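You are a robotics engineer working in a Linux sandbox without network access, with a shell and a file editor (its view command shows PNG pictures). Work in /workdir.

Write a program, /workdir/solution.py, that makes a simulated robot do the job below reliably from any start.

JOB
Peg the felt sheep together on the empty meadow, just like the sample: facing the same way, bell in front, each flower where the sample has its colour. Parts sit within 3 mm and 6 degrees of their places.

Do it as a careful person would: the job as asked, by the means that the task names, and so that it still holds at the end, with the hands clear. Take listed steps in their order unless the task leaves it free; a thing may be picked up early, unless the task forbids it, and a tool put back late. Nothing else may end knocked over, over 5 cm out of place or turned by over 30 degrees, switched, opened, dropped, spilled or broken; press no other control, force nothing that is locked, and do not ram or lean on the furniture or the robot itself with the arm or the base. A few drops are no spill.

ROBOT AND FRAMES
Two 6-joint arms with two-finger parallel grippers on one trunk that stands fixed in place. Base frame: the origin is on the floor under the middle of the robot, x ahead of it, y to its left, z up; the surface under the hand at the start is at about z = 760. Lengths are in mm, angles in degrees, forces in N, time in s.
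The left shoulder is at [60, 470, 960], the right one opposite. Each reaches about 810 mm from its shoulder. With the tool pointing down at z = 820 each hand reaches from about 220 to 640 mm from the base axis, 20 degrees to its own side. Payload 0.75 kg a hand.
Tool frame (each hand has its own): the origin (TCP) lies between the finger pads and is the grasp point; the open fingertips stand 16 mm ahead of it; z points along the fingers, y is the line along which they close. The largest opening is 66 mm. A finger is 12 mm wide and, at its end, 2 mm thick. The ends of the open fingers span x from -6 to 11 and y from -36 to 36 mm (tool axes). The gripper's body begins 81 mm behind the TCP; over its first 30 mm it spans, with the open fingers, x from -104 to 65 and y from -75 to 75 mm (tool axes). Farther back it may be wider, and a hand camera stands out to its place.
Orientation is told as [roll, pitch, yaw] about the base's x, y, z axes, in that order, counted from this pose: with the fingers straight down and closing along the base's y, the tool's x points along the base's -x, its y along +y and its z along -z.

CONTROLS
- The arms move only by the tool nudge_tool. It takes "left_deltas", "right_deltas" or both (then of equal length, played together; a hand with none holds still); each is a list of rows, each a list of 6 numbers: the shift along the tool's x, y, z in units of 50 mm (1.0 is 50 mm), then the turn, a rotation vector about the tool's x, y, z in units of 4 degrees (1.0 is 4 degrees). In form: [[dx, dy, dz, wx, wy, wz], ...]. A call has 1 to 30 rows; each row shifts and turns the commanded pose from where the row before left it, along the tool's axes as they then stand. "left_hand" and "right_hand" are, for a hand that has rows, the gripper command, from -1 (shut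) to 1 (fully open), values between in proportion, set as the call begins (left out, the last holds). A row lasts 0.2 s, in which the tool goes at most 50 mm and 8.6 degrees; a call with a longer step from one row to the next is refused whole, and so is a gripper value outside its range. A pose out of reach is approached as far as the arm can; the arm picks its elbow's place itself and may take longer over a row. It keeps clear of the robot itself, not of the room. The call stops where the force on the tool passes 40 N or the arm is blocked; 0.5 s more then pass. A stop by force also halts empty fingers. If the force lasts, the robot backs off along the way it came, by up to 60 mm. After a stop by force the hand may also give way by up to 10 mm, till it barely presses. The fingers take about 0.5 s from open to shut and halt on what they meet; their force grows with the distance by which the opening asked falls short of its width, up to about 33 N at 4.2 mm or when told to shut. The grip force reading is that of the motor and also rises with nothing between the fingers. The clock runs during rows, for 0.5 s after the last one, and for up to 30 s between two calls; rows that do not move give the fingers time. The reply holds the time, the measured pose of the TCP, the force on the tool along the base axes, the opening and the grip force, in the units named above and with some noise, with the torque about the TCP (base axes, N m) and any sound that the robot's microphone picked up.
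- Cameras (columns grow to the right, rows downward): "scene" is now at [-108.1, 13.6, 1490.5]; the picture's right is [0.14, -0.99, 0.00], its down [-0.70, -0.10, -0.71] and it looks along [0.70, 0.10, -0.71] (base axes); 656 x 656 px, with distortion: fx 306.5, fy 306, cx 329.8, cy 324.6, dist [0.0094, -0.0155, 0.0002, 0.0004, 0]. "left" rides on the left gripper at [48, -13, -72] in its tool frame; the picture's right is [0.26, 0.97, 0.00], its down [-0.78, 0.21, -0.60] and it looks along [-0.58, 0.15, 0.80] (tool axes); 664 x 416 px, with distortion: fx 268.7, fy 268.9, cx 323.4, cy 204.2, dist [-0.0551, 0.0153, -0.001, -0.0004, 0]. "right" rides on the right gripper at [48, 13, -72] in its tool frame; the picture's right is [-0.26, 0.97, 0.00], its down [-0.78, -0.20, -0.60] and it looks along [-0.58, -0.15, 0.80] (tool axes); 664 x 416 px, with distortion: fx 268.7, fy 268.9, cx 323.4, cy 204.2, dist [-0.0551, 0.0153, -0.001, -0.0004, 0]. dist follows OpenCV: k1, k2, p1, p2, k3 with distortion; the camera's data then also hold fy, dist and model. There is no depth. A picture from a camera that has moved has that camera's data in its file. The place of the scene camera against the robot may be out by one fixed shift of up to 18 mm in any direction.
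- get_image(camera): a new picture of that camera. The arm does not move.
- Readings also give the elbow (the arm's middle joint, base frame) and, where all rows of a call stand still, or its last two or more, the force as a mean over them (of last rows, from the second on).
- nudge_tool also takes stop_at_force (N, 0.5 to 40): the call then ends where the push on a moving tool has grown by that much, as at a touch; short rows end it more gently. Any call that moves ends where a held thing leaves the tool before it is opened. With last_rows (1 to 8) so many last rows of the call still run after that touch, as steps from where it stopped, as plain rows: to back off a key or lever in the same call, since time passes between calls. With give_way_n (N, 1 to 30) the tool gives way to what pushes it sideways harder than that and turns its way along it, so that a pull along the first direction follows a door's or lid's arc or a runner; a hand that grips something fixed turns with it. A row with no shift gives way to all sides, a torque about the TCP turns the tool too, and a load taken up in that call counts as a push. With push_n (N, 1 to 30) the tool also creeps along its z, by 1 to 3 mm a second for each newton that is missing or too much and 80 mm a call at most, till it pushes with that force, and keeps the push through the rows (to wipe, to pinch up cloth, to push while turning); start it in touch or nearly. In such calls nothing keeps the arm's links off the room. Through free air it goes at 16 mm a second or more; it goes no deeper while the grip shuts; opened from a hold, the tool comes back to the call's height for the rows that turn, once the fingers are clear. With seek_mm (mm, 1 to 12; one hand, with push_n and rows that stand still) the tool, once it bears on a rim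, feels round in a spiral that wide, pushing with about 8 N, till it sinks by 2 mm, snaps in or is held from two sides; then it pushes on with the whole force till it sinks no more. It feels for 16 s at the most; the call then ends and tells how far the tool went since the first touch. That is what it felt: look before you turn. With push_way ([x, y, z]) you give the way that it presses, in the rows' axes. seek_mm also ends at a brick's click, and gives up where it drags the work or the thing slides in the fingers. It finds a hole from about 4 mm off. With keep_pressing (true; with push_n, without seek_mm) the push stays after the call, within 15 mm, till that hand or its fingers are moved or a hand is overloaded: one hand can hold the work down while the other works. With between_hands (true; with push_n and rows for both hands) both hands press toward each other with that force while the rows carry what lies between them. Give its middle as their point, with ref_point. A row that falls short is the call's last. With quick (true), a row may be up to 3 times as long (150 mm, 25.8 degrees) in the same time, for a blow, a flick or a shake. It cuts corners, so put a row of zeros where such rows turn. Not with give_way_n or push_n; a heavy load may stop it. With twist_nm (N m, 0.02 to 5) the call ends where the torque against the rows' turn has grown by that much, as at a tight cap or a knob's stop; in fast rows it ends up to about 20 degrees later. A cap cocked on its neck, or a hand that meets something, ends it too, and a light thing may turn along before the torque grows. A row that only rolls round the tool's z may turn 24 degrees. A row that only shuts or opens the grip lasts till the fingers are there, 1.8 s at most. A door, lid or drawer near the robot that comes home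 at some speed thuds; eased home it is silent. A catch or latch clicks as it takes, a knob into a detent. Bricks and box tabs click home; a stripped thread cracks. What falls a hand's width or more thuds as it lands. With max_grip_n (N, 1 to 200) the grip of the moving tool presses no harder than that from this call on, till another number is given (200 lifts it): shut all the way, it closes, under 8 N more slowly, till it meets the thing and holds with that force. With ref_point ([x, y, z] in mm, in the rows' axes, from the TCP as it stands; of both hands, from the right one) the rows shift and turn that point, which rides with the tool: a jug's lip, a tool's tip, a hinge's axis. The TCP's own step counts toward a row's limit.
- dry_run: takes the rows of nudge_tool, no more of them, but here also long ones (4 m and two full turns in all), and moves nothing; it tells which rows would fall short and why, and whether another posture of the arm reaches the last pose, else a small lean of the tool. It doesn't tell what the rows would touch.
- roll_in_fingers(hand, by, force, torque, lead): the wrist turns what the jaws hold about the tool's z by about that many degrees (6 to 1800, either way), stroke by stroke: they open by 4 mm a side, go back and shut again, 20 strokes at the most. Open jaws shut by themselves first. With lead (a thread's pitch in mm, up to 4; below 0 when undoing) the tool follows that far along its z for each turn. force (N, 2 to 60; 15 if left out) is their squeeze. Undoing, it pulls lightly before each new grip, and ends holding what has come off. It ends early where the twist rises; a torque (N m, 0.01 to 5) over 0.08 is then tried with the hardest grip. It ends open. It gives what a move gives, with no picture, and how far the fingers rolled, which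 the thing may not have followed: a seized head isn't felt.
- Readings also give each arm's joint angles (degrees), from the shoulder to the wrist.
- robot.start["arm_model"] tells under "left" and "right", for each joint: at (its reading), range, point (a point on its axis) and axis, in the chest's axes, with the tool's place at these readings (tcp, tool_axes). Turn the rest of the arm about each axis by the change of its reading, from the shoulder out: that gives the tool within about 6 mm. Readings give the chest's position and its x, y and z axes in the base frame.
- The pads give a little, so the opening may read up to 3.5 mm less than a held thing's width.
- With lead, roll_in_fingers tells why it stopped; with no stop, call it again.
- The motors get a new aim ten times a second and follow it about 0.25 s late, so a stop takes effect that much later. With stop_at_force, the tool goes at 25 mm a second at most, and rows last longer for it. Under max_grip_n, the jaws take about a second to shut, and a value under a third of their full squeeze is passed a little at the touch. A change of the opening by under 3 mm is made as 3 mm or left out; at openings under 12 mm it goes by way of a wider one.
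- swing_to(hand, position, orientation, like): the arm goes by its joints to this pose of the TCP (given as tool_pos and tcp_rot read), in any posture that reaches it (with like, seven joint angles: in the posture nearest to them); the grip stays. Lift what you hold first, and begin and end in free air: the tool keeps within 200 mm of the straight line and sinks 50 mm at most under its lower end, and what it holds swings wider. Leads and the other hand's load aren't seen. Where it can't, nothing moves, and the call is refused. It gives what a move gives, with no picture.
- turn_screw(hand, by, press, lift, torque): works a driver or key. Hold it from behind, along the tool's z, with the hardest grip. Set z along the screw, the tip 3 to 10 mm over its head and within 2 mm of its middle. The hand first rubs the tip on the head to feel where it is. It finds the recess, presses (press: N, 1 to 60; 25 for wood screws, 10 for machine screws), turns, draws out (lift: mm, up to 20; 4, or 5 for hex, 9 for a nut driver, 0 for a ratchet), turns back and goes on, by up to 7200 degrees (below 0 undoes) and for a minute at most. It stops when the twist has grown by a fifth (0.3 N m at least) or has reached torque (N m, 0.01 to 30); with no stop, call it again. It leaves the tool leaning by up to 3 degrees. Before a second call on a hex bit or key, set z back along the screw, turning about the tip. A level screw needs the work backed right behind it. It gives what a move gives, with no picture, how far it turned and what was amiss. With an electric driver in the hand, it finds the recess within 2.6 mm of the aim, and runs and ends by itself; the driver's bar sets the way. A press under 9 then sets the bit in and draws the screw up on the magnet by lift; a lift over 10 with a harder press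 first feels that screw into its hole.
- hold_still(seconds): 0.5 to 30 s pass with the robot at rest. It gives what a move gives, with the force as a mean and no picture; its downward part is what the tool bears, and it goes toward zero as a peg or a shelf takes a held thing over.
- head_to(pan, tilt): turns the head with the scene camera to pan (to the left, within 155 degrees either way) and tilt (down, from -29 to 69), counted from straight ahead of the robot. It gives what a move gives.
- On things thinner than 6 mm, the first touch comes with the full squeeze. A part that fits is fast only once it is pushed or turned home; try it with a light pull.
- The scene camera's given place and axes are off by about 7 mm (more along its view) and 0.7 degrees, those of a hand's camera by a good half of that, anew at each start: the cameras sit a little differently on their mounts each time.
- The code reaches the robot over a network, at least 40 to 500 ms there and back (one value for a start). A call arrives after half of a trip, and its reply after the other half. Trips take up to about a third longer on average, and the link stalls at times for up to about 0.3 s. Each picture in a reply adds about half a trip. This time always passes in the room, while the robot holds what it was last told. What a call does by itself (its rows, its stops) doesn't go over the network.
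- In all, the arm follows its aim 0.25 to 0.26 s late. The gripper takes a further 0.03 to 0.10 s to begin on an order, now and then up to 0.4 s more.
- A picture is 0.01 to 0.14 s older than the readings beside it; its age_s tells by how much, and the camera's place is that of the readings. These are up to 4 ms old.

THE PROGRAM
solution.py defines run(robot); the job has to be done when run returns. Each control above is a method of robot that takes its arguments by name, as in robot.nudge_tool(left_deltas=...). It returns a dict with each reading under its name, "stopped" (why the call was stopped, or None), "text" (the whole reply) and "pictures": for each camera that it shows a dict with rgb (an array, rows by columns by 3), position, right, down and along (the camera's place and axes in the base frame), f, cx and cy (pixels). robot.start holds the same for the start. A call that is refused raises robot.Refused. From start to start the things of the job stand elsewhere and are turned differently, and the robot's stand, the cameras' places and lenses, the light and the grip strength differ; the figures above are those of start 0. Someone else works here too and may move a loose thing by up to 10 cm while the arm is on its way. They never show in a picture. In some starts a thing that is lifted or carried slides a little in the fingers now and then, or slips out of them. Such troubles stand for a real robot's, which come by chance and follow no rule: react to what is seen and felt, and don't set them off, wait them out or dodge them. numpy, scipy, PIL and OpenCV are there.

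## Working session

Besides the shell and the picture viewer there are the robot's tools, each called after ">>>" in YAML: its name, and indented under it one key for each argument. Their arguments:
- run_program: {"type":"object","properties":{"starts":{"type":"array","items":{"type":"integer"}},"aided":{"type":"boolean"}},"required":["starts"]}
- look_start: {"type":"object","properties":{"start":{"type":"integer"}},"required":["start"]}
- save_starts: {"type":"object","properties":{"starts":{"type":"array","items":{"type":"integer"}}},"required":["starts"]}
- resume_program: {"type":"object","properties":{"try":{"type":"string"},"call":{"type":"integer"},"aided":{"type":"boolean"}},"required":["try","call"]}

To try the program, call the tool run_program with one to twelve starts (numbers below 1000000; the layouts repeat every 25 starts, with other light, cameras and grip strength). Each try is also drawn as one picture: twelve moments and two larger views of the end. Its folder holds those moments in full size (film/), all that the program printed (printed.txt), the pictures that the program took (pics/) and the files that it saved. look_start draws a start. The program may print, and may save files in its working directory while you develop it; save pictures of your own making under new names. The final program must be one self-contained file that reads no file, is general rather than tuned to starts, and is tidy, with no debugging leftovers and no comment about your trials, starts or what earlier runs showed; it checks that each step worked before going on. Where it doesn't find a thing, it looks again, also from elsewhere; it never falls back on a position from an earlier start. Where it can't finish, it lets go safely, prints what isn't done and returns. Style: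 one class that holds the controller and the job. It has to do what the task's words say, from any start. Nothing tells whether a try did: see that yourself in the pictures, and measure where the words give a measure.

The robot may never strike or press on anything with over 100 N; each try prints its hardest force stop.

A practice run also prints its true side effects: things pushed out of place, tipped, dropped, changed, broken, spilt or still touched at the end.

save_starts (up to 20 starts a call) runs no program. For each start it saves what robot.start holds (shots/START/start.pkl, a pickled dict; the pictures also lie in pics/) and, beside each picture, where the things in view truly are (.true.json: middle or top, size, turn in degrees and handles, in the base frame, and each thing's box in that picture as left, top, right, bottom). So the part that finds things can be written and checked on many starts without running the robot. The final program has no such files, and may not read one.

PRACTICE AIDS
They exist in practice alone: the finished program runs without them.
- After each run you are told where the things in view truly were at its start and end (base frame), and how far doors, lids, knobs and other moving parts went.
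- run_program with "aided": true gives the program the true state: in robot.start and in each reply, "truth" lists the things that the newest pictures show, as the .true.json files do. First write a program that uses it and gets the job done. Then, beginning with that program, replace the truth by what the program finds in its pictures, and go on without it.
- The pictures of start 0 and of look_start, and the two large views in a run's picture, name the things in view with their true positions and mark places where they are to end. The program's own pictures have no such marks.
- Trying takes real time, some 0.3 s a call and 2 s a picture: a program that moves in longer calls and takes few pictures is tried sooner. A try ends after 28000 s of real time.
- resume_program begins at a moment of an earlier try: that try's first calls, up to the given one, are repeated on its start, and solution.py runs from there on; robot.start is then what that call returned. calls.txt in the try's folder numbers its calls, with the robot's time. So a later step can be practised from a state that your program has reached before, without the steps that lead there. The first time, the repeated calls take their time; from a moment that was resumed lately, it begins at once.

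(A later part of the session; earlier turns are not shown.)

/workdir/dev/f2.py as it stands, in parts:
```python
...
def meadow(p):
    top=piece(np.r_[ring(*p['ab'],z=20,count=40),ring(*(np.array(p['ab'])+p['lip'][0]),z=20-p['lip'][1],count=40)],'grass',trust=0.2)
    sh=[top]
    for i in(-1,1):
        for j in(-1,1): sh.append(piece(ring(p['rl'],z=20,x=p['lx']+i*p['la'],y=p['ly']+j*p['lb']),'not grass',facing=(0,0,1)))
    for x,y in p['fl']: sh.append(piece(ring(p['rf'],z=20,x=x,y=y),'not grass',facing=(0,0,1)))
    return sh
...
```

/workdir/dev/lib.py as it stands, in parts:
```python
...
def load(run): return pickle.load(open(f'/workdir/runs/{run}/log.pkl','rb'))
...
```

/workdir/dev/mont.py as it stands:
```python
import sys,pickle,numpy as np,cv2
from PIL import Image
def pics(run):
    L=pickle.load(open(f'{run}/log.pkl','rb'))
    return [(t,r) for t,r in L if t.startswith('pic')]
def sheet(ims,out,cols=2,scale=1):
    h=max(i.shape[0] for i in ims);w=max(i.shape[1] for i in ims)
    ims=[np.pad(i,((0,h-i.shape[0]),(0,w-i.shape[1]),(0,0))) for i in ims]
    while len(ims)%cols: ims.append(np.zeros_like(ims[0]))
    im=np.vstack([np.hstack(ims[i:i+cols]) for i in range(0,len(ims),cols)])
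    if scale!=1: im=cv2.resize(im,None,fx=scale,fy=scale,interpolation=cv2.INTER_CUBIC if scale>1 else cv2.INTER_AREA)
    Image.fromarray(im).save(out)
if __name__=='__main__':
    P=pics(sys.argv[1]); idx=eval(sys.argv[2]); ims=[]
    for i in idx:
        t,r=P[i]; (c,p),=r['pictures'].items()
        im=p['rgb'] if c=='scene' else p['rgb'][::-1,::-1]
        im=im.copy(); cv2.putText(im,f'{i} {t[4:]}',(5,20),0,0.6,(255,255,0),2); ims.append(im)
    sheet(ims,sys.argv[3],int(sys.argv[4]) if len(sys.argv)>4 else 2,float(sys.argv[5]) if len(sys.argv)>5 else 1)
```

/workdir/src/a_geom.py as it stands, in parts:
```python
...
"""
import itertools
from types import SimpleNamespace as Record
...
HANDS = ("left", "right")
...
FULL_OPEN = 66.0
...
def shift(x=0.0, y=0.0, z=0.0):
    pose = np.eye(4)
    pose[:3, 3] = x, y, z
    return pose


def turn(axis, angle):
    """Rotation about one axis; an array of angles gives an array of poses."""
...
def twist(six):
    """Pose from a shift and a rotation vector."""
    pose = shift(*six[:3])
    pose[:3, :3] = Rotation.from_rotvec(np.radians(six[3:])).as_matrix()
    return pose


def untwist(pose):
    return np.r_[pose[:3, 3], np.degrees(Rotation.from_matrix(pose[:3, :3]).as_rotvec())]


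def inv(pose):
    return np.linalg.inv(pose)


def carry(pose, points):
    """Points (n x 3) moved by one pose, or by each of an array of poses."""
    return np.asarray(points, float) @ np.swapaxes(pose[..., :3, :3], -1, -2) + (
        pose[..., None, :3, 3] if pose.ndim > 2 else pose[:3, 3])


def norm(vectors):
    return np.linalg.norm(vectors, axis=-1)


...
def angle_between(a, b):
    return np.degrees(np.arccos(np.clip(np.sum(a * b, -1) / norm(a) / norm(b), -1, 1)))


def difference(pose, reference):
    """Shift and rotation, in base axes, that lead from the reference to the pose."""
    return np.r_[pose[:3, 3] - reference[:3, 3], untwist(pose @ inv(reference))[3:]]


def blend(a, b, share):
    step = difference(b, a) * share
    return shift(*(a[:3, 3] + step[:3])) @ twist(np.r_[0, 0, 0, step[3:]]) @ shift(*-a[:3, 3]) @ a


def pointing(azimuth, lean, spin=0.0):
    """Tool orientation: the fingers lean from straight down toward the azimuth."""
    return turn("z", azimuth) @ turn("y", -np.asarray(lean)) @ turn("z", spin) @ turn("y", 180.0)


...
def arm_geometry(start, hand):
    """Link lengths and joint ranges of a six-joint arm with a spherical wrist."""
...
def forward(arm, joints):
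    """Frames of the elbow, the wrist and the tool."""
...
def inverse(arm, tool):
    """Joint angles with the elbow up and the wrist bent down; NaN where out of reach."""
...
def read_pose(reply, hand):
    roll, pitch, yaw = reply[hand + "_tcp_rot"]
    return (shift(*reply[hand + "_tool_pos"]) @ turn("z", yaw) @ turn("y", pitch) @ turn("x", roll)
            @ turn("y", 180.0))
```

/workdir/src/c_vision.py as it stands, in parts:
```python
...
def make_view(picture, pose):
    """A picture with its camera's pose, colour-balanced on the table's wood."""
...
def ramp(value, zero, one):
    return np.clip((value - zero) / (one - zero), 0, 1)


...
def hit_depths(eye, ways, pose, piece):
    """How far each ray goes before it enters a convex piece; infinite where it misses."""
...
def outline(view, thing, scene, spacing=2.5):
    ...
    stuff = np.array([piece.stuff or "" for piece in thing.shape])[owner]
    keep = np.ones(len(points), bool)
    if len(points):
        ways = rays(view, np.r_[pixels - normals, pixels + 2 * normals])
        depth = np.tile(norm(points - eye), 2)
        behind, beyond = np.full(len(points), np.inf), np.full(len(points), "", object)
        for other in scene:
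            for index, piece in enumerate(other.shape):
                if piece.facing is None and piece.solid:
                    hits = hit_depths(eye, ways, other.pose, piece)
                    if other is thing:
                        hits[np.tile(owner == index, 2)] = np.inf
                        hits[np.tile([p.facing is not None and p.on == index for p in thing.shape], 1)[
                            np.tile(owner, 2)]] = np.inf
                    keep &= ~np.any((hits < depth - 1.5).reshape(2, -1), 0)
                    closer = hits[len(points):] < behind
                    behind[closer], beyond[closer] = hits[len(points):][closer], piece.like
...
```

View /workdir/v_a.png

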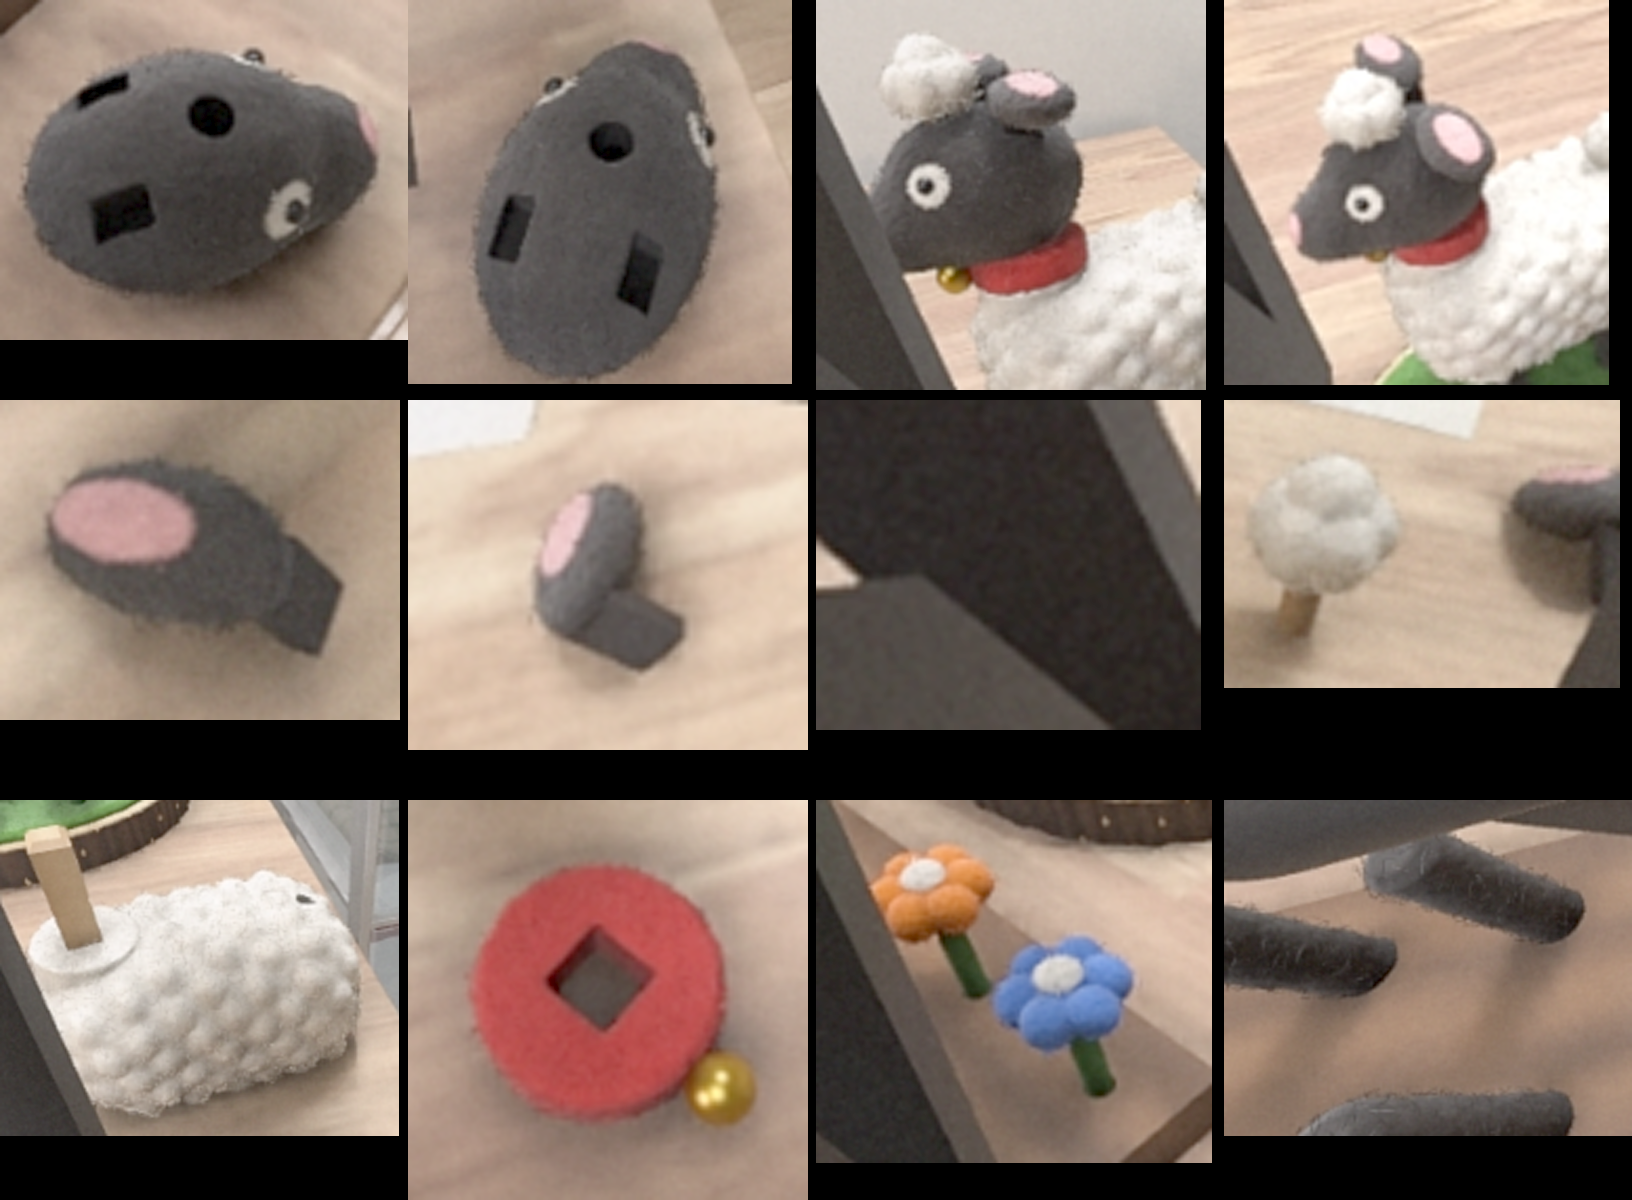

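```bash
cd /workdir && cat > src/b_shapes.py <<'E'

# ---------------------------------------------------------------- shapes
# A shape is a list of convex pieces. A piece with a facing is a mark or a hole's mouth on another.

def piece(points, stuff, facing=None, on=0, trust=1.0, like=None):
    points = np.array(points, float)
    centre = (points.min(0) + points.max(0)) / 2
    solid = facing is None
    return Record(points=points, stuff=stuff, like=like or stuff, on=on, trust=trust, solid=solid, cloud=None,
                  facing=None if solid else np.array(facing, float), centre=centre,
                  radius=norm(points - centre).max(),
                  planes=np.unique(ConvexHull(points).equations.round(4), axis=0) if solid else None)


def ring(a, b=None, z=0.0, x=0.0, y=0.0, count=20):
    angle = np.linspace(0, 2 * np.pi, count, endpoint=False)
    grow = 2 / (1 + np.cos(np.pi / count))
    return np.c_[x + grow * a * np.cos(angle), y + grow * (b or a) * np.sin(angle), np.full(count, z)]


def turned(*profile, x=0.0, y=0.0):
    """Points of a round body from (height, radius) pairs."""
    return np.concatenate([ring(radius, z=z, x=x, y=y) for z, radius in profile])


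def squared(*profile, x=0.0, y=0.0):
    """Points of a four-sided body from (height, half length, half width) triples."""
    return np.array([(x + i * a, y + j * b, z) for z, a, b in profile for i in (-1, 1) for j in (-1, 1)])


def ovoid(radii, centre=(0, 0, 0), power=2.0, count=140):
    k = np.arange(count) + 0.5
    z = 1 - 2 * k / count
    ways = np.c_[np.sqrt(1 - z * z) * np.cos(2.39996 * k), np.sqrt(1 - z * z) * np.sin(2.39996 * k), z]
    ways /= np.sum(np.abs(ways) ** power, 1)[:, None] ** (1 / power)
    return ways * (1 + 1.7 / count) * radii + centre


def place(shape, pose, doubt=(3, 3, 3, 3, 3, 3), pivot=(0, 0, 0)):
    return Record(shape=shape, pose=pose, doubt=np.array(doubt, float), pivot=pivot)


def cloud(thing):
    """Points spread over a thing's surface, in the base frame."""
    solids = [piece for piece in thing.shape if piece.solid]
    for piece in solids:
        if piece.cloud is None:
            gap = np.clip(piece.radius / 12, 3, 9)
            patches = []
            for corners in piece.points[ConvexHull(piece.points).simplices]:
                steps = int(norm(corners - np.roll(corners, 1, 0)).max() / gap * 1.5) + 1
                i, j = np.triu_indices(steps + 1)
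                patches.append(np.c_[i, j - i, steps - j] @ corners / steps)
            points = np.concatenate(patches)
            piece.cloud = points[np.unique(np.round(points / gap), axis=0, return_index=True)[1]]
    return carry(thing.pose, np.concatenate([piece.cloud for piece in solids]))


def clearance(shape, pose, points, enough=40.0):
    """Least distance between a shape at this pose and the points; below zero where they overlap."""
    local = carry(inv(pose), points)
    least = enough
    for piece in shape:
        if piece.solid:
            near = local[np.sum((local - piece.centre) ** 2, 1) < (piece.radius + max(least, 0)) ** 2]
            if len(near):
                least = min(least, (near @ piece.planes[:, :3].T + piece.planes[:, 3]).max(1).min())
    return least


def lowest(shape, poses):
    return carry(poses, np.concatenate([piece.points for piece in shape]))[..., 2].min(-1)


@functools.lru_cache(None)
def gripper(opening):
    """The gripper about the point between its fingers; the first four pieces are the fingers."""
    tip = [(x, y, FINGERTIP) for x in (-5, 5) for y in (0, 1.7)]
    middle = [(-16.3, 3, -16), (13.8, 3, -16), (-14, 15.5, -16), (11.4, 15.3, -16)]
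    root = [(x, y, z) for x, z in ((-33, -52), (-27, -82), (33, -45), (27, -82)) for y in (5, 29)]
    fingers = [piece((np.array(points) + [0, opening / 2, 0]) * [1, side, 1], stuff, like="finger")
               for side in (1, -1) for points, stuff in ((tip + middle, "finger"), (middle + root, None))]
    return fingers + GRIPPER_BODY


FINGERTIP = 16.0
GRIPPER_BODY = [piece(points, None, like="finger") for points in (
    squared((-81, 33, 76), (-112, 40, 76), x=-3),
    squared((-112, 30, 28), (-220, 34, 34), x=-3),
    squared((-62, 14, 24), (-98, 20, 24), x=48),
    squared((-106, 12, 24), (-125, 38, 24), (-162, 38, 24), x=-70) + np.repeat([[-25, 0, 0], [0, 0, 0]], [4, 8], 0))]
UP, DOWN = (0, 0, 1), (0, 0, -1)
LEG_HOLES = [(8 + i * 19, 14 + j * 11) for i in (-1, 1) for j in (-1, 1)]
FLOWER_HOLES = [(-54, -12), (-24, -35), (14, -38), (48, -25)]
MEADOW_TOP = 20.0
MEADOW = [
    piece(np.r_[ring(68.6, 51, z=MEADOW_TOP, count=40), ring(70.1, 52.5, z=17.9, count=40)], "grass", trust=0.2),
    piece(np.r_[ring(75, 57, count=30), ring(75, 57, z=16, count=30)], None, like="bark")
] + [piece(ring(radius, z=MEADOW_TOP, x=x, y=y), "not grass", UP)
     for holes, radius in ((LEG_HOLES, 6.0), (FLOWER_HOLES, 3.45)) for x, y in holes]
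E
sed -i 's/^import itertools/import functools\nimport itertools/' src/a_geom.py
sed -i 's/if piece.facing is None and piece.solid:/if piece.solid:/' src/c_vision.py
cat > src/e_motion.py <<'E'

# ---------------------------------------------------------------- the robot and its job

GRIP_FRAME = shift(3.1, 0.0, -0.7)
CAMERA_MOUNT = {"left": twist([45.4, -13, -71.5, -31.15, -23.97, 72.42]),
                "right": twist([45.4, 13, -71.5, -25.68, -33.37, 100.78])}
JOINT_SAG = np.array([0.0, -0.75, 0.3, 0.0, 0.0, 0.0])
JOINT_FRICTION = np.array([0.33, 0.75, 0.4, 0.3, 0.3, 0.3])
TRAVEL_HEIGHT = 990.0


class SheepBuilder:
    """The controller of the two arms and the job that they do."""

    def __init__(self, robot):
        self.robot = robot
        self.arms = {hand: arm_geometry(robot.start, hand) for hand in HANDS}
        self.things = []
        self.note(robot.start)
        for hand, arm in self.arms.items():
            arm.offsets, arm.mount, arm.holds = np.zeros(6), CAMERA_MOUNT[hand], None
            arm.aim = read_pose(robot.start, hand)
            arm.lag = np.array([JOINT_SAG - JOINT_FRICTION, JOINT_SAG + JOINT_FRICTION])

    # ------------------------------------------------------------ moving

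    def note(self, reply):
        for hand, arm in self.arms.items():
            arm.joints = inverse(arm, read_pose(reply, hand))
            arm.opening = reply[hand + "_gripper_width"]
            arm.force = np.array(reply[hand + "_force"])

    def tool_at(self, hand, joints=None):
        """Where the point between the fingers truly is at these readings."""
        arm = self.arms[hand]
        return forward(arm, (arm.joints if joints is None else joints) + arm.offsets)[2] @ GRIP_FRAME

    def joints_for(self, hand, poses):
        arm = self.arms[hand]
        return inverse(arm, poses @ inv(GRIP_FRAME)) - arm.offsets

    def strain(self, hand, poses):
        """Grows as the arm nears a limit or a singular posture; infinite where it cannot go."""
        joints = self.joints_for(hand, poses)
        low, high = self.arms[hand].range.T
        room = np.minimum(joints - np.maximum(low + 6, [-99, -99, 24, -125, 12, -999]),
                          np.minimum(high - 6, [99, 99, 150, 125, 999, 999]) - joints)
        with np.errstate(invalid="ignore"):
            return np.where(np.all(room > 0, -1), np.sum(ramp(room, 20, 0) ** 2, -1), np.inf)

    def follow(self, hand, path, pace=30.0, opening=None, learn=True, **options):
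        """Drive the joints along a path, each aimed beyond its goal by what its friction holds back."""
        arm = self.arms[hand]
        path = np.vstack([arm.joints, path])
        lag, aims = inverse(arm, arm.aim) - arm.joints, []
        for before, after in zip(path, path[1:]):
            lag = np.where(after - before > 0.01, arm.lag[1], np.where(after - before < -0.01, arm.lag[0], lag))
            aims.append(forward(arm, after + lag)[2])
        rows, aim = [], arm.aim
        for goal in aims:
            step = difference(goal, aim)
            count = int(max(norm(step[:3]) / pace, norm(step[3:]) / 7.5)) + 1
            for pose in [blend(aim, goal, (k + 1) / count) for k in range(count)]:
                rows.append((untwist(inv(aim) @ pose) / [50, 50, 50, 4, 4, 4]).tolist())
                aim = pose
        if opening is not None:
            options[hand + "_hand"] = float(np.clip(2 * opening / FULL_OPEN - 1, -1, 1))
        for first in range(0, len(rows), 30):
            reply = self.robot.nudge_tool(**{hand + "_deltas": rows[first:first + 30]}, **options)
            self.note(reply)
            if reply["stopped"]:
                arm.aim = read_pose(reply, hand)
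                return False
        arm.aim = aim
        if learn:
            last = path[-1] - path[-2]
            slid = (np.abs(last) > 0.02) & (np.sign(last) * (arm.joints - path[max(len(path) - 4, 0)]) > 0.1)
            for way in (0, 1):
                mine = slid & ((last > 0) == way)
                arm.lag[way, mine] += 0.5 * (path[-1] - arm.joints)[mine]
        return True

    def straight(self, hand, pose, pace=6.0, **options):
        """Move the tool along a straight line, at so many mm a row."""
        start = self.tool_at(hand)
        step = difference(pose, start)
        count = int(max(norm(step[:3]), 3 * norm(step[3:])) / pace) + 1
        path = self.joints_for(hand, np.array([blend(start, pose, (k + 1) / count) for k in range(count)]))
        return np.isfinite(path).all() and self.follow(hand, path, **options)

    def route(self, hand, goal):
        """Joint path that rises by the shoulder, crosses above the work and comes down on the goal."""
        arm = self.arms[hand]
        level = np.linspace(arm.joints, goal, int(np.max(np.abs(goal - arm.joints) / [3, 3, 3, 6, 6, 7])) + 2)
        reach = self.tool_at(hand, level)[:, :3, 3] - arm.shoulder
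        rise = np.arcsin((TRAVEL_HEIGHT - arm.shoulder[2]) / norm(reach)) - np.arcsin(reach[:, 2] / norm(reach))
        high = level - np.outer(np.degrees(np.maximum(rise, 0)), [0, 1, 0, 0, 0, 0])
        up, down = (np.linspace(level[k], high[k], int((level - high)[k, 1] / 2.5) + 2) for k in (0, -1))
        return np.vstack([up[1:-1], high, down[-2::-1]])

    def travel(self, hand, pose, opening=None):
        return self.follow(hand, self.route(hand, self.joints_for(hand, pose)), 45.0, opening, learn=False)

    def park(self, hand):
        side = 1 if hand == "left" else -1
        return self.travel(hand, shift(330, 350 * side, 1030) @ pointing(-25 * side, 10))

    def grip(self, hand, opening, **options):
        """Open or shut the fingers with the arm at rest."""
        options[hand + "_hand"] = float(np.clip(2 * opening / FULL_OPEN - 1, -1, 1))
        self.note(self.robot.nudge_tool(**{hand + "_deltas": [[0.0] * 6] * 4}, **options))

    # ------------------------------------------------------------ looking

    def look(self, hand):
        arm = self.arms[hand]
        tool = self.tool_at(hand)
        view = make_view(self.robot.get_image(camera=hand)["pictures"][hand], tool @ arm.mount)
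        view.fingers = [place(gripper(round(arm.opening * 2) / 2)[:4], tool)]
        view.hand, view.joints = hand, arm.joints
        return view
E
cat > dev/lib_head.txt <<'E'
import sys,pickle,glob,json,time
import numpy as np,cv2
from PIL import Image
np.set_printoptions(precision=2,suppress=True,linewidth=180)
_src=''.join(open(_f).read() for _f in sorted(glob.glob('/workdir/src/*.py')))
open('/tmp/all_src.py','w').write(_src); exec(compile(_src,'/tmp/all_src.py','exec'))
E
(cat dev/lib_head.txt; tail -n +6 dev/lib.py) > dev/lib2.py && mv dev/lib2.py dev/lib.py && head -9 dev/lib.py
cat > dev/logger.py <<'E'


import pickle
np.set_printoptions(precision=2,suppress=True,linewidth=180)
class Logged:
    def __init__(s,robot): s.r=robot; s.start=robot.start; s.Refused=robot.Refused; s.log=[]; s.tag=''; s.last=robot.start; s.extra=[]; s.truth=robot.start.get('truth')
    def __getattr__(s,name):
        def call(**kw):
            r=getattr(s.r,name)(**kw)
            if r.get('truth'): s.truth=r['truth']
            if name=='get_image': s.log.append(('pic '+s.tag,r))
            else:
                s.last=r; s.log.append((name,dict(r,args=kw)))
                if r.get('stopped'): print('   STOPPED',len(s.log),r['stopped'])
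            return r
        return call
    def save(s): pickle.dump(s.log,open('log.pkl','wb')); pickle.dump(s.extra,open('extra.pkl','wb'))
CAL5={'left':([-0.52,0,0.31,2.16,0.58,0.39],[-10.99,0.04,4.29,0.34,0.32,-0.08],[48.5,-13,-72.2,-31.2,-24,72.4]),
      'right':([-1.81,-0.08,0.4,3.2,2.85,0.94],[-3.38,5.59,-8.75,-0.09,-0.24,0.1],[48.5,12.8,-72.8,-25.7,-33.4,100.8])}
def cal5(b):
    for h,(q,m,n) in CAL5.items(): b.arms[h].offsets=np.array(q); b.arms[h].mount=shift(*m[:3])@twist(n)@twist([0,0,0]+m[3:])
E
cat > dev/mk.sh <<'E'
#!/bin/bash
cd /workdir; cat src/*.py dev/logger.py $1 > solution.py; python3 -c "import ast;ast.parse(open('solution.py').read())"
E
chmod +x dev/mk.sh
cat > dev/e4.py <<'E'

def boxes(truth):
    out=[place([piece(squared((-t['size'][2]/2,t['size'][0]/2,t['size'][1]/2),(t['size'][2]/2,t['size'][0]/2,t['size'][1]/2)),None)],shift(*t['centre'])@turn('z',t['yaw'])) for t in truth]
    out.append(place([piece(squared((0,75,60),(165,75,60)),None)],shift(660,-130,760)))
    out.append(place([piece(squared((0,25,45),(35,25,45)),None)],shift(525,-55,760)))
    return np.concatenate([cloud(o) for o in out])
def view_pose(b,h,target,az,el,dist,pts):
    best=None
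    eye=np.array(target)+dist*np.array([np.cos(np.radians(az))*np.cos(np.radians(el)),np.sin(np.radians(az))*np.cos(np.radians(el)),np.sin(np.radians(el))])
    for roll in range(0,360,15):
        for a in(-18,-8,0,10,20,28):
            cam=shift(*eye)@turn('z',az)@turn('y',-90-el)@turn('z',roll)@turn('x',a)
            tool=cam@inv(b.arms[h].mount); s=b.strain(h,tool)
            if not np.isfinite(s) or lowest(gripper(66),tool)<775: continue
            ways=(np.array(target)+ring(18,count=8)-eye);ways/=norm(ways)[:,None]
            if any(np.isfinite(hit_depths(eye,ways,tool,p)).any() for p in gripper(66)[:4]): continue
            c=s+abs(b.joints_for(h,tool)[5])/200+abs(a)/40+angle_between(tool[:3,2],np.array([0,0,-1]))/40
            if (best is None or c<best[0]) and tool[0,3]-200*tool[0,2]>230 and clearance(gripper(66),tool,pts)>12: best=(c,tool)
    return best and best[1]
def run(robot):
    R=Logged(robot); b=SheepBuilder(R); cal5(b)
    T=robot.start['truth']; T=T['things'] if isinstance(T,dict) else T
    pts=boxes(T); C=lambda i:np.array(T[i]['centre'],float)
    try:
        b.park('left')
        for h,items in(('right',[('head',11,125),('collar',10,125),('body',9,160),('flower',7,125)]),('left',[('ear1',12,120),('ear2',13,120),('tuft',15,125),('leg',2,130)])):
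            for name,i,dist in items:
                n=0
                for az,el in[(180,22),(225,35),(270,22),(135,35),(90,22),(315,45),(45,45),(0,60),(200,80)]:
                    for dd in(0,25,50):
                        p=view_pose(b,h,C(i),az,el,dist+dd,pts)
                        if p is not None: break
                    if p is None: continue
                    print(name,az,el,dist+dd,b.joints_for(h,p))
                    b.travel(h,p); R.tag=name; b.look(h)
            b.park(h)
        h='right';rng=np.random.default_rng(0)
        for base in(shift(412,-42,860)@pointing(50,10),shift(540,-30,880)@pointing(43,38)):
            b.travel(h,base)
            for pace in(1.0,3.0,0.5):
                for k in range(14):
                    goal=shift(*(rng.normal(0,1.5,3)))@base
                    a=b.arms[h];q0=a.joints.copy();lag=a.lag.copy()
                    b.straight(h,goal,pace)
                    R.extra.append((pace,q0,b.joints_for(h,goal),inverse(a,a.aim),a.joints.copy(),lag,difference(b.tool_at(h),goal)))
                print(pace,np.std([e[-1] for e in R.extra[-14:]],0),a.lag)
        b.park(h)
    finally: R.save()
E
dev/mk.sh dev/e4.py; cat > dev/dry.py <<'E'
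import sys,pickle,json,numpy as np
exec(open('/workdir/solution.py').read())
class Dry:
    Refused=RuntimeError
    def __init__(s,n):
        s.start=pickle.load(open(f'/workdir/shots/{n}/start.pkl','rb')); s.start['truth']=json.load(open(f'/workdir/shots/{n}/pics/000_scene.true.json'))['things']
        s.r=dict(s.start,stopped=None); s.p={h:read_pose(s.start,h) for h in HANDS}; s.n=0;s.k=0
    def nudge_tool(s,**kw):
        s.n+=1
        for h in HANDS:
            for row in kw.get(h+'_deltas',[]):
                d=np.array(row)*[50,50,50,4,4,4]; assert norm(d[:3])<=50 and norm(d[3:])<=8.6; s.p[h]=s.p[h]@twist(d)
            s.r[h+'_tool_pos']=s.p[h][:3,3]; s.r[h+'_tcp_rot']=Rotation.from_matrix((s.p[h]@turn('y',180))[:3,:3]).as_euler('xyz',degrees=True)
        return dict(s.r)
    def get_image(s,camera): s.k+=1; return {'pictures':{camera:s.start['pictures'][camera]}}
import os; os.chdir('/tmp'); d=Dry(int(sys.argv[1])); run(d); print('calls',d.n,'pics',d.k)
E
time python3 dev/dry.py 5 | cut -c1-110 | head -70
```

```text
import sys,pickle,glob,json,time
import numpy as np,cv2
from PIL import Image
np.set_printoptions(precision=2,suppress=True,linewidth=180)
_src=''.join(open(_f).read() for _f in sorted(glob.glob('/workdir/src/*.py')))
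open('/tmp/all_src.py','w').write(_src); exec(compile(_src,'/tmp/all_src.py','exec'))
sys.path.insert(0,'/workdir/dev')
from mont import sheet
def load(run): return pickle.load(open(f'/workdir/runs/{run}/log.pkl','rb'))
head 225 35 175 [ 33.19   4.71 148.59  49.52  27.58 -57.52]
head 270 22 150 [  16.81   17.62  139.     65.18   41.52 -140.24]
head 135 35 175 [ 70.27  43.42  86.96 -20.34  98.03  45.57]
head 315 45 150 [  37.03   16.54  121.49    8.55   40.94 -124.45]
head 45 45 150 [ 45.87  27.37 101.75   4.09  65.02 147.12]
head 0 60 150 [  48.61   15.06  120.94  -11.11   36.57 -143.28]
head 200 80 125 [ 35.29  27.82 114.24  27.48  65.09   5.9 ]
collar 225 35 150 [  28.8    16.63  136.02  107.07   18.76 -113.9 ]
collar 270 22 150 [  12.84   34.47  112.18   63.33   56.72 -120.79]
collar 135 35 150 [ 59.01  32.06 100.7  -34.3   54.06 105.71]
collar 315 45 150 [  29.03   29.15  101.71   21.11   46.94 -151.94]
collar 45 45 150 [  49.56   54.34   56.74  -15.19   97.63 -152.37]
collar 0 60 125 [  41.06   32.12   97.35   -2.32   48.42 -157.31]
collar 200 80 125 [36.59 34.39 92.07  4.66 57.21  9.03]
body 180 22 160 [ 44.61  27.02 108.85 -31.6   28.09  49.65]
body 225 35 160 [ 31.3   30.78  96.72  -3.62  51.05 -31.26]
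body 270 22 160 [  18.52   35.68   92.15   24.23   46.17 -107.  ]
body 135 35 160 [ 45.03  38.75  79.99 -12.64  58.04  76.8 ]
body 315 45 160 [ 14.87  37.38  90.26  57.96  49.33 121.82]
body 0 60 185 [ 27.19  39.75  67.84  12.95  59.98 157.87]
body 200 80 160 [32.7  46.73 54.65 -1.42 84.03 -5.34]
flower 270 22 150 [  22.94   23.75  128.97   74.94   50.07 -125.89]
flower 135 35 175 [ 66.45  26.59 105.08  -1.01  44.47  92.16]
flower 315 45 125 [  43.3    29.08  101.52   16.07   56.36 -108.79]
flower 45 45 125 [ 48.09  39.74  81.67   6.56  83.83 135.91]
flower 0 60 125 [ 34.83  30.12 104.5   32.35  62.05  90.94]
flower 200 80 150 [52.32 30.44 91.87 -0.25 73.58 -0.99]
ear1 180 22 170 [ 64.93  32.12 106.64 -65.08  39.57  98.7 ]
ear1 225 35 120 [ 59.48  53.06  62.17 -38.66  76.77 100.77]
ear1 135 35 145 [ 43.7   28.89 104.95  -0.43  26.64 -18.77]
ear1 90 22 170 [  21.61   37.16   97.25   52.69   51.72 -111.64]
ear1 315 45 170 [ 41.15  57.36  47.95  15.17  57.46 144.22]
ear1 45 45 120 [  35.73   50.01   63.37   15.26   69.73 -121.82]
ear1 0 60 120 [  44.32   48.04   65.82   -7.32   60.91 -149.4 ]
ear1 200 80 120 [40.48 49.8  59.87  5.45 73.59 42.13]
ear2 135 35 145 [ 51.96  13.17 134.22  -9.91  13.27  -1.87]
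ear2 90 22 120 [  24.34   27.68  128.42   84.56   46.88 -146.  ]
ear2 315 45 120 [ 47.28  44.38  75.13   3.12  86.67 151.55]
ear2 45 45 120 [  38.93   28.4   105.43   19.59   49.55 -126.79]
ear2 0 60 120 [  50.27   27.55  105.24   -9.43   42.61 -140.6 ]
ear2 200 80 120 [45.67 39.51 85.93 10.16 79.37 16.37]
tuft 225 35 175 [69.84 41.58 76.72  3.51 71.89 88.09]
tuft 135 35 150 [ 58.34  17.88 123.43  16.54  27.18  -8.91]
tuft 90 22 125 [  40.33   25.46  124.34   77.79   35.23 -125.5 ]
tuft 315 45 125 [ 51.71  43.16  76.41  17.14  71.02 139.64]
tuft 45 45 125 [  51.17   30.31   98.82    9.07   49.88 -107.03]
tuft 0 60 125 [  59.25   31.3    94.68   -9.3    50.22 -132.39]
tuft 200 80 125 [54.12 42.99 75.74 13.55 84.15 24.98]
leg 225 35 180 [69.77 61.97 34.25 10.96 91.69 90.64]
leg 135 35 130 [65.57 31.92 94.79 -6.08 44.26  7.1 ]
leg 90 22 130 [ 48.89  31.7  103.36  49.32  36.45 -87.77]
leg 315 45 130 [ 49.5   58.51  54.61  52.6   71.21 110.23]
leg 45 45 130 [ 55.2   41.39  73.09   7.36  63.69 -99.92]
leg 0 60 130 [  62.03   44.58   64.93   -8.3    66.87 -131.76]
leg 200 80 130 [54.9  46.99 62.69 23.75 78.04 51.79]
1.0 [0.75 1.36 3.68 0.26 0.19 0.05] [[-0.01 -0.09 -0.   -0.02 -0.01 -0.  ]
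 [ 0.01 -0.    0.04  0.02  0.    0.  ]]
3.0 [0.02 0.02 0.19 0.01 0.01 0.  ] [[-0.   -0.   -0.   -0.01 -0.   -0.  ]
 [ 0.   -0.    0.    0.    0.    0.  ]]
0.5 [0. 0. 0. 0. 0. 0.] [[-0.   -0.   -0.   -0.01 -0.   -0.  ]
 [ 0.   -0.    0.    0.    0.    0.  ]]
1.0 [0. 0. 0. 0. 0. 0.] [[-0. -0. -0. -0. -0. -0.]
 [ 0. -0.  0.  0.  0.  0.]]
3.0 [0. 0. 0. 0. 0. 0.] [[-0. -0. -0. -0. -0. -0.]
 [ 0. -0.  0.  0.  0.  0.]]
0.5 [0. 0. 0. 0. 0. 0.] [[-0. -0.  0. -0. -0. -0.]
 [ 0. -0.  0.  0.  0.  0.]]
calls 197 pics 55
real	0m6.670s
user	0m6.571s
sys	0m0.170s
```

>>> run_program:
  starts: [5]
  aided: true

```text
start 5: the program ran to its end; ended at 735 s after 251 calls; force stops 0; side effects: none; picture: runs/007_start5/film.png
truly, at the start (base frame, mm): green meadow base middle [412.0, -42.0, 770.0], turned -92.0 degrees; black sheep leg middle [267.0, 3.0, 792.0], turned -92.0 degrees; black sheep leg middle [307.0, 2.0, 792.0], turned -92.0 degrees; black sheep leg middle [266.0, -35.0, 792.0], turned -92.0 degrees; black sheep leg middle [305.0, -36.0, 792.0], turned -92.0 degrees; yellow felt flower middle [262.0, -157.0, 785.0], turned -92.0 degrees; pink felt flower middle [263.0, -115.0, 785.0], turned -92.0 degrees; blue felt flower middle [302.0, -158.0, 785.0], turned -92.0 degrees; orange felt flower middle [303.0, -116.0, 785.0], turned -92.0 degrees; woolly sheep body middle [494.0, -195.0, 796.0], turned -86.0 degrees; red bell collar middle [387.0, -197.0, 764.0], turned 32.0 degrees; black sheep head middle [284.0, -226.0, 777.0], turned 142.0 degrees; black sheep ear middle [444.0, 101.0, 764.0], turned -64.0 degrees; black sheep ear middle [322.0, 159.0, 764.0], turned 24.0 degrees; cream wool tuft middle [410.0, 144.0, 774.0],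 turned 94.0 degrees; cream wool tuft middle [287.0, 89.0, 774.0], turned -75.0 degrees
truly, at the end (base frame, mm): green meadow base middle [412.0, -42.0, 770.0], turned -92.0 degrees; black sheep leg middle [267.0, 3.0, 792.0], turned -92.0 degrees; black sheep leg middle [307.0, 2.0, 792.0], turned -92.0 degrees; black sheep leg middle [266.0, -35.0, 792.0], turned -92.0 degrees; black sheep leg middle [305.0, -36.0, 792.0], turned -92.0 degrees; yellow felt flower middle [262.0, -157.0, 785.0], turned -92.0 degrees; pink felt flower middle [263.0, -115.0, 785.0], turned -92.0 degrees; blue felt flower middle [302.0, -158.0, 785.0], turned -92.0 degrees; orange felt flower middle [303.0, -116.0, 785.0], turned -92.0 degrees; woolly sheep body middle [494.0, -195.0, 796.0], turned -86.0 degrees; red bell collar middle [387.0, -197.0, 764.0], turned 32.0 degrees; black sheep head middle [284.0, -226.0, 777.0], turned 142.0 degrees; black sheep ear middle [444.0, 101.0, 764.0], turned -64.0 degrees; black sheep ear middle [322.0, 159.0, 764.0], turned 24.0 degrees; cream wool tuft middle [410.0, 144.0, 774.0], turned 94.0 degrees; cream wool tuft middle [287.0, 89.0, 774.0], turned -75.0 degrees
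.56  83.83 135.91]
flower 0 60 125 [ 34.83  30.12 104.5   32.35  62.05  90.94]
flower 200 80 150 [52.32 30.44 91.87 -0.25 73.58 -0.99]
ear1 180 22 170 [ 64.93  32.12 106.64 -65.08  39.57  98.7 ]
ear1 225 35 120 [ 59.48  53.06  62.17 -38.66  76.77 100.77]
ear1 135 35 145 [ 43.7   28.89 104.95  -0.43  26.64 -18.77]
ear1 90 22 170 [  21.61   37.16   97.25   52.69   51.72 -111.64]
ear1 315 45 170 [ 41.15  57.36  47.95  15.17  57.46 144.22]
ear1 45 45 120 [  35.73   50.01   63.37   15.26   69.73 -121.82]
ear1 0 60 120 [  44.32   48.04   65.82   -7.32   60.91 -149.4 ]
ear1 200 80 120 [40.48 49.8  59.87  5.45 73.59 42.13]
ear2 135 35 145 [ 51.96  13.17 134.22  -9.91  13.27  -1.87]
ear2 90 22 120 [  24.34   27.68  128.42   84.56   46.88 -146.  ]
ear2 315 45 120 [ 47.28  44.38  75.13   3.12  86.67 151.55]
ear2 45 45 120 [  38.93   28.4   105.43   19.59   49.55 -126.79]
ear2 0 60 120 [  50.27   27.55  105.24   -9.43   42.61 -140.6 ]
ear2 200 80 120 [45.67 39.51 85.93 10.16 79.37 16.37]
tuft 225 35 175 [69.84 41.58 76.72  3.51 71.89 88.09]
tuft 135 35 150 [ 58.34  17.88 123.43  16.54  27.18  -8.91]
tuft 90 22 125 [  40.33   25.46  124.34   77.79   35.23 -125.5 ]
tuft 315 45 125 [ 51.71  43.16  76.41  17.14  71.02 139.64]
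tuft 45 45 125 [  51.17   30.31   98.82    9.07   49.88 -107.03]
tuft 0 60 125 [  59.25   31.3    94.68   -9.3    50.22 -132.39]
tuft 200 80 125 [54.12 42.99 75.74 13.55 84.15 24.98]
leg 225 35 180 [69.77 61.97 34.25 10.96 91.69 90.64]
leg 135 35 130 [65.57 31.92 94.79 -6.08 44.26  7.1 ]
leg 90 22 130 [ 48.89  31.7  103.36  49.32  36.45 -87.77]
leg 315 45 130 [ 49.5   58.51  54.61  52.6   71.21 110.23]
leg 45 45 130 [ 55.2   41.39  73.09   7.36  63.69 -99.92]
leg 0 60 130 [  62.03   44.58   64.93   -8.3    66.87 -131.76]
leg 200 80 130 [54.9  46.99 62.69 23.75 78.04 51.79]
1.0 [1.47 1.63 2.41 0.35 0.27 0.15] [[-0.3  -1.45  0.66 -0.19 -0.3  -0.09]
 [ 0.34  0.01  1.54  0.06  0.3   0.3 ]]
3.0 [1.24 1.95 1.29 0.52 0.41 0.12] [[-0.22 -1.31  0.24 -0.06 -1.46  0.39]
 [ 0.4   0.35  1.22 -0.   -1.04  0.56]]
0.5 [1.4  1.46 2.32 0.25 0.33 0.16] [[-0.22 -0.97  0.86 -0.06 -1.42  0.38]
 [ 0.4   0.35  0.78 -0.   -1.34  0.53]]
1.0 [1.24 1.23 2.16 0.41 0.21 0.17] [[-0.22 -0.97  0.86 -0.7  -1.42  0.38]
 [ 0.46  0.33  0.89 -0.   -1.51  0.74]]
3.0 [1.06 0.92 1.63 0.24 0.29 0.23] [[-0.28 -1.   -0.55 -1.29 -1.32  0.75]
 [ 0.47  0.75  0.53 -0.65 -1.47  1.28]]
0.5 [1.08 0.83 1.42 0.23 0.22 0.17] [[-0.25 -0.81 -0.37 -1.09 -1.27  0.98]
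 [ 0.47  0.7   0.   -1.01 -1.49  1.23]]
```

```bash
cd /workdir && python3 - <<'E'
exec(open('/workdir/dev/lib.py').read())
X=pickle.load(open('runs/007_start5/extra.pkl','rb'))
for j in(0,1,2):
  print('joint',j+1)
  for k in list(range(0,22))+list(range(56,70)):
    pace,q0,qg,qc,q1,lag,e=X[k]
    print(f'  p{pace} want {qg[j]-q0[j]:6.2f} got {q1[j]-q0[j]:6.2f}  lag before {X[k-1][3][j]-q0[j]:6.2f} pushed to {qc[j]-q0[j]:6.2f} after {qc[j]-q1[j]:6.2f}')
E
tail -5 runs/007_start5/calls.txt | cut -c1-300
```

```text
joint 1
  p1.0 want  -0.08 got   0.07  lag before  -8.34 pushed to   0.21 after   0.14
  p1.0 want  -0.19 got  -0.25  lag before   0.14 pushed to  -0.52 after  -0.26
  p1.0 want   0.07 got  -0.07  lag before  -0.26 pushed to  -0.20 after  -0.13
  p1.0 want   0.30 got   0.24  lag before  -0.13 pushed to   0.63 after   0.39
  p1.0 want   0.24 got   0.12  lag before   0.39 pushed to   0.57 after   0.45
  p1.0 want  -0.12 got  -0.14  lag before   0.45 pushed to  -0.42 after  -0.28
  p1.0 want   0.04 got  -0.03  lag before  -0.28 pushed to  -0.24 after  -0.21
  p1.0 want  -0.23 got  -0.11  lag before  -0.21 pushed to  -0.53 after  -0.42
  p1.0 want   0.02 got  -0.16  lag before  -0.42 pushed to  -0.40 after  -0.24
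  p1.0 want   0.35 got   0.34  lag before  -0.24 pushed to   0.68 after   0.34
  p1.0 want   0.05 got   0.07  lag before   0.34 pushed to   0.39 after   0.31
  p1.0 want  -0.18 got  -0.25  lag before   0.31 pushed to  -0.48 after  -0.23
  p1.0 want   0.18 got   0.04  lag before  -0.23 pushed to   0.52 after   0.48
  p1.0 want  -0.25 got  -0.25  lag before   0.48 pushed to  -0.55 after  -0.29
  p3.0 want   0.24 got   0.26  lag before  -0.29 pushed to   0.57 after   0.31
  p3.0 want   0.25 got   0.25  lag before   0.31 pushed to   0.58 after   0.33
  p3.0 want  -0.28 got  -0.31  lag before   0.33 pushed to  -0.57 after  -0.26
  p3.0 want   0.28 got   0.17  lag before  -0.26 pushed to   0.60 after   0.44
  p3.0 want   0.16 got   0.21  lag before   0.44 pushed to   0.54 after   0.33
  p3.0 want  -0.47 got  -0.42  lag before   0.33 pushed to  -0.75 after  -0.32
  p3.0 want   0.10 got  -0.04  lag before  -0.32 pushed to   0.46 after   0.50
  p3.0 want   0.31 got   0.19  lag before   0.50 pushed to   0.66 after   0.47
  p3.0 want  -0.10 got  -0.02  lag before  -0.24 pushed to  -0.32 after  -0.30
  p3.0 want   0.09 got   0.14  lag before  -0.30 pushed to   0.55 after   0.40
  p3.0 want  -0.24 got  -0.12  lag before   0.40 pushed to  -0.46 after  -0.34
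  p3.0 want  -0.38 got  -0.30  lag before  -0.34 pushed to  -0.66 after  -0.36
  p3.0 want   0.16 got   0.07  lag before  -0.36 pushed to   0.59 after   0.52
  p3.0 want   0.17 got   0.10  lag before   0.52 pushed to   0.60 after   0.50
  p3.0 want   0.32 got   0.27  lag before   0.50 pushed to   0.75 after   0.48
  p3.0 want  -0.35 got  -0.29  lag before   0.48 pushed to  -0.67 after  -0.38
  p3.0 want  -0.01 got  -0.12  lag before  -0.38 pushed to  -0.39 after  -0.27
  p3.0 want  -0.09 got  -0.18  lag before  -0.27 pushed to  -0.44 after  -0.26
  p3.0 want   0.54 got   0.58  lag before  -0.26 pushed to   0.99 after   0.41
  p3.0 want  -0.29 got  -0.35  lag before   0.41 pushed to  -0.60 after  -0.25
  p3.0 want   0.04 got  -0.02  lag before  -0.25 pushed to   0.47 after   0.49
  p3.0 want   0.29 got   0.21  lag before   0.49 pushed to   0.72 after   0.52
joint 2
  p1.0 want   0.49 got   0.13  lag before   2.66 pushed to   0.49 after   0.36
  p1.0 want   0.29 got   0.22  lag before   0.36 pushed to   0.29 after   0.07
  p1.0 want   0.79 got   0.76  lag before   0.07 pushed to   0.79 after   0.03
  p1.0 want  -0.95 got  -1.02  lag before   0.03 pushed to  -2.45 after  -1.43
  p1.0 want   0.10 got  -0.10  lag before  -1.43 pushed to   0.11 after   0.21
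  p1.0 want   0.34 got   0.24  lag before   0.21 pushed to   0.35 after   0.11
  p1.0 want   0.69 got   0.40  lag before   0.11 pushed to   0.71 after   0.31
  p1.0 want   0.02 got   0.17  lag before   0.31 pushed to   0.33 after   0.16
  p1.0 want   0.06 got   0.07  lag before   0.16 pushed to   0.07 after   0.00
  p1.0 want  -0.61 got  -0.72  lag before   0.00 pushed to  -2.08 after  -1.36
  p1.0 want   0.19 got   0.15  lag before  -1.36 pushed to   0.20 after   0.06
  p1.0 want   0.40 got   0.29  lag before   0.06 pushed to   0.42 after   0.13
  p1.0 want  -0.25 got  -0.18  lag before   0.13 pushed to  -1.67 after  -1.49
  p1.0 want   0.00 got  -0.15  lag before  -1.49 pushed to  -1.49 after  -1.34
  p3.0 want   0.75 got   0.57  lag before  -1.34 pushed to   0.77 after   0.19
  p3.0 want  -0.17 got  -0.07  lag before   0.19 pushed to  -1.62 after  -1.55
  p3.0 want   0.46 got   0.40  lag before  -1.55 pushed to   0.57 after   0.16
  p3.0 want  -0.91 got  -0.98  lag before   0.16 pushed to  -2.36 after  -1.38
  p3.0 want   0.18 got   0.18  lag before  -1.38 pushed to   0.31 after   0.13
  p3.0 want   0.13 got   0.03  lag before   0.13 pushed to   0.26 after   0.23
  p3.0 want  -0.38 got  -0.56  lag before   0.23 pushed to  -1.79 after  -1.23
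  p3.0 want   0.75 got   0.66  lag before  -1.23 pushed to   0.88 after   0.22
  p3.0 want   0.53 got   0.32  lag before   0.56 pushed to   0.86 after   0.54
  p3.0 want  -0.09 got   0.04  lag before   0.54 pushed to  -1.06 after  -1.11
  p3.0 want  -0.02 got  -0.02  lag before  -1.11 pushed to  -0.99 after  -0.97
  p3.0 want  -0.43 got  -0.26  lag before  -0.97 pushed to  -1.40 after  -1.13
  p3.0 want  -0.36 got  -0.20  lag before  -1.13 pushed to  -1.41 after  -1.21
  p3.0 want  -0.02 got  -0.04  lag before  -1.21 pushed to  -1.23 after  -1.19
  p3.0 want   0.37 got   0.06  lag before  -1.19 pushed to   0.81 after   0.75
  p3.0 want  -0.21 got  -0.46  lag before   0.75 pushed to  -1.35 after  -0.89
  p3.0 want   0.91 got   0.73  lag before  -0.89 pushed to   1.34 after   0.61
  p3.0 want   0.08 got   0.03  lag before   0.61 pushed to   0.60 after   0.57
  p3.0 want  -0.04 got  -0.07  lag before   0.57 pushed to  -1.05 after  -0.98
  p3.0 want  -0.64 got  -0.65  lag before  -0.98 pushed to  -1.65 after  -1.00
  p3.0 want   0.65 got   0.20  lag before  -1.00 pushed to   1.18 after   0.98
  p3.0 want  -0.18 got  -0.19  lag before   0.98 pushed to  -1.18 after  -1.00
joint 3
  p1.0 want   0.88 got   0.49  lag before  -0.76 pushed to   1.58 after   1.09
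  p1.0 want   0.61 got   0.00  lag before   1.09 pushed to   1.31 after   1.31
  p1.0 want  -0.39 got  -1.50  lag before   1.31 pushed to  -0.49 after   1.01
  p1.0 want   2.69 got   1.77  lag before   1.01 pushed to   3.39 after   1.62
  p1.0 want   1.26 got   0.92  lag before   1.62 pushed to   2.41 after   1.50
  p1.0 want  -0.19 got  -0.71  lag before   1.50 pushed to   0.26 after   0.98
  p1.0 want  -0.63 got  -0.54  lag before   0.98 pushed to   0.08 after   0.62
  p1.0 want   0.27 got   0.19  lag before   0.62 pushed to   1.59 after   1.40
  p1.0 want   0.02 got   0.24  lag before   1.40 pushed to   1.42 after   1.18
  p1.0 want   0.60 got   0.53  lag before   1.18 pushed to   1.96 after   1.43
  p1.0 want   0.03 got   0.21  lag before   1.43 pushed to   1.47 after   1.26
  p1.0 want  -0.99 got  -0.97  lag before   1.26 pushed to  -0.32 after   0.64
  p1.0 want   0.53 got   0.24  lag before   0.64 pushed to   1.92 after   1.68
  p1.0 want  -0.09 got  -0.29  lag before   1.68 pushed to   0.57 after   0.86
  p3.0 want  -0.52 got  -0.46  lag before   0.86 pushed to   0.13 after   0.59
  p3.0 want   0.06 got   0.01  lag before   0.59 pushed to   1.60 after   1.58
  p3.0 want  -0.51 got  -0.53  lag before   1.58 pushed to   0.12 after   0.65
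  p3.0 want   1.71 got   1.82  lag before   0.65 pushed to   3.25 after   1.44
  p3.0 want  -0.23 got  -0.46  lag before   1.44 pushed to   0.41 after   0.87
  p3.0 want   0.33 got   1.04  lag before   0.87 pushed to   1.81 after   0.77
  p3.0 want  -0.56 got  -0.64  lag before   0.77 pushed to   0.19 after   0.83
  p3.0 want  -0.36 got  -0.26  lag before   0.83 pushed to   0.43 after   0.69
  p3.0 want  -2.10 got  -1.11  lag before   0.10 pushed to  -1.24 after  -0.12
  p3.0 want  -0.20 got  -0.21  lag before  -0.12 pushed to   0.17 after   0.38
  p3.0 want   0.36 got   0.28  lag before   0.38 pushed to   1.25 after   0.98
  p3.0 want   0.52 got   0.89  lag before   0.98 pushed to   1.45 after   0.56
  p3.0 want  -0.26 got  -0.13  lag before   0.56 pushed to   0.12 after   0.25
  p3.0 want  -0.37 got  -0.15  lag before   0.25 pushed to  -0.05 after   0.09
  p3.0 want  -0.83 got  -0.09  lag before   0.09 pushed to  -0.63 after  -0.53
  p3.0 want   0.76 got   1.31  lag before  -0.53 pushed to   1.51 after   0.20
  p3.0 want  -2.10 got  -1.45  lag before   0.20 pushed to  -1.90 after  -0.45
  p3.0 want  -0.37 got  -0.12  lag before  -0.45 pushed to  -0.49 after  -0.37
  p3.0 want  -0.05 got  -0.18  lag before  -0.37 pushed to  -0.30 after  -0.12
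  p3.0 want   0.95 got   0.77  lag before  -0.12 pushed to   1.42 after   0.66
  p3.0 want  -0.86 got  -0.13  lag before   0.66 pushed to  -1.04 after  -0.91
  p3.0 want   0.10 got   0.17  lag before  -0.91 pushed to   0.66 after   0.49
247 720.9 s nudge_tool
248 724.1 s nudge_tool
249 726.5 s nudge_tool
250 728.8 s nudge_tool
251 734.6 s nudge_tool
```

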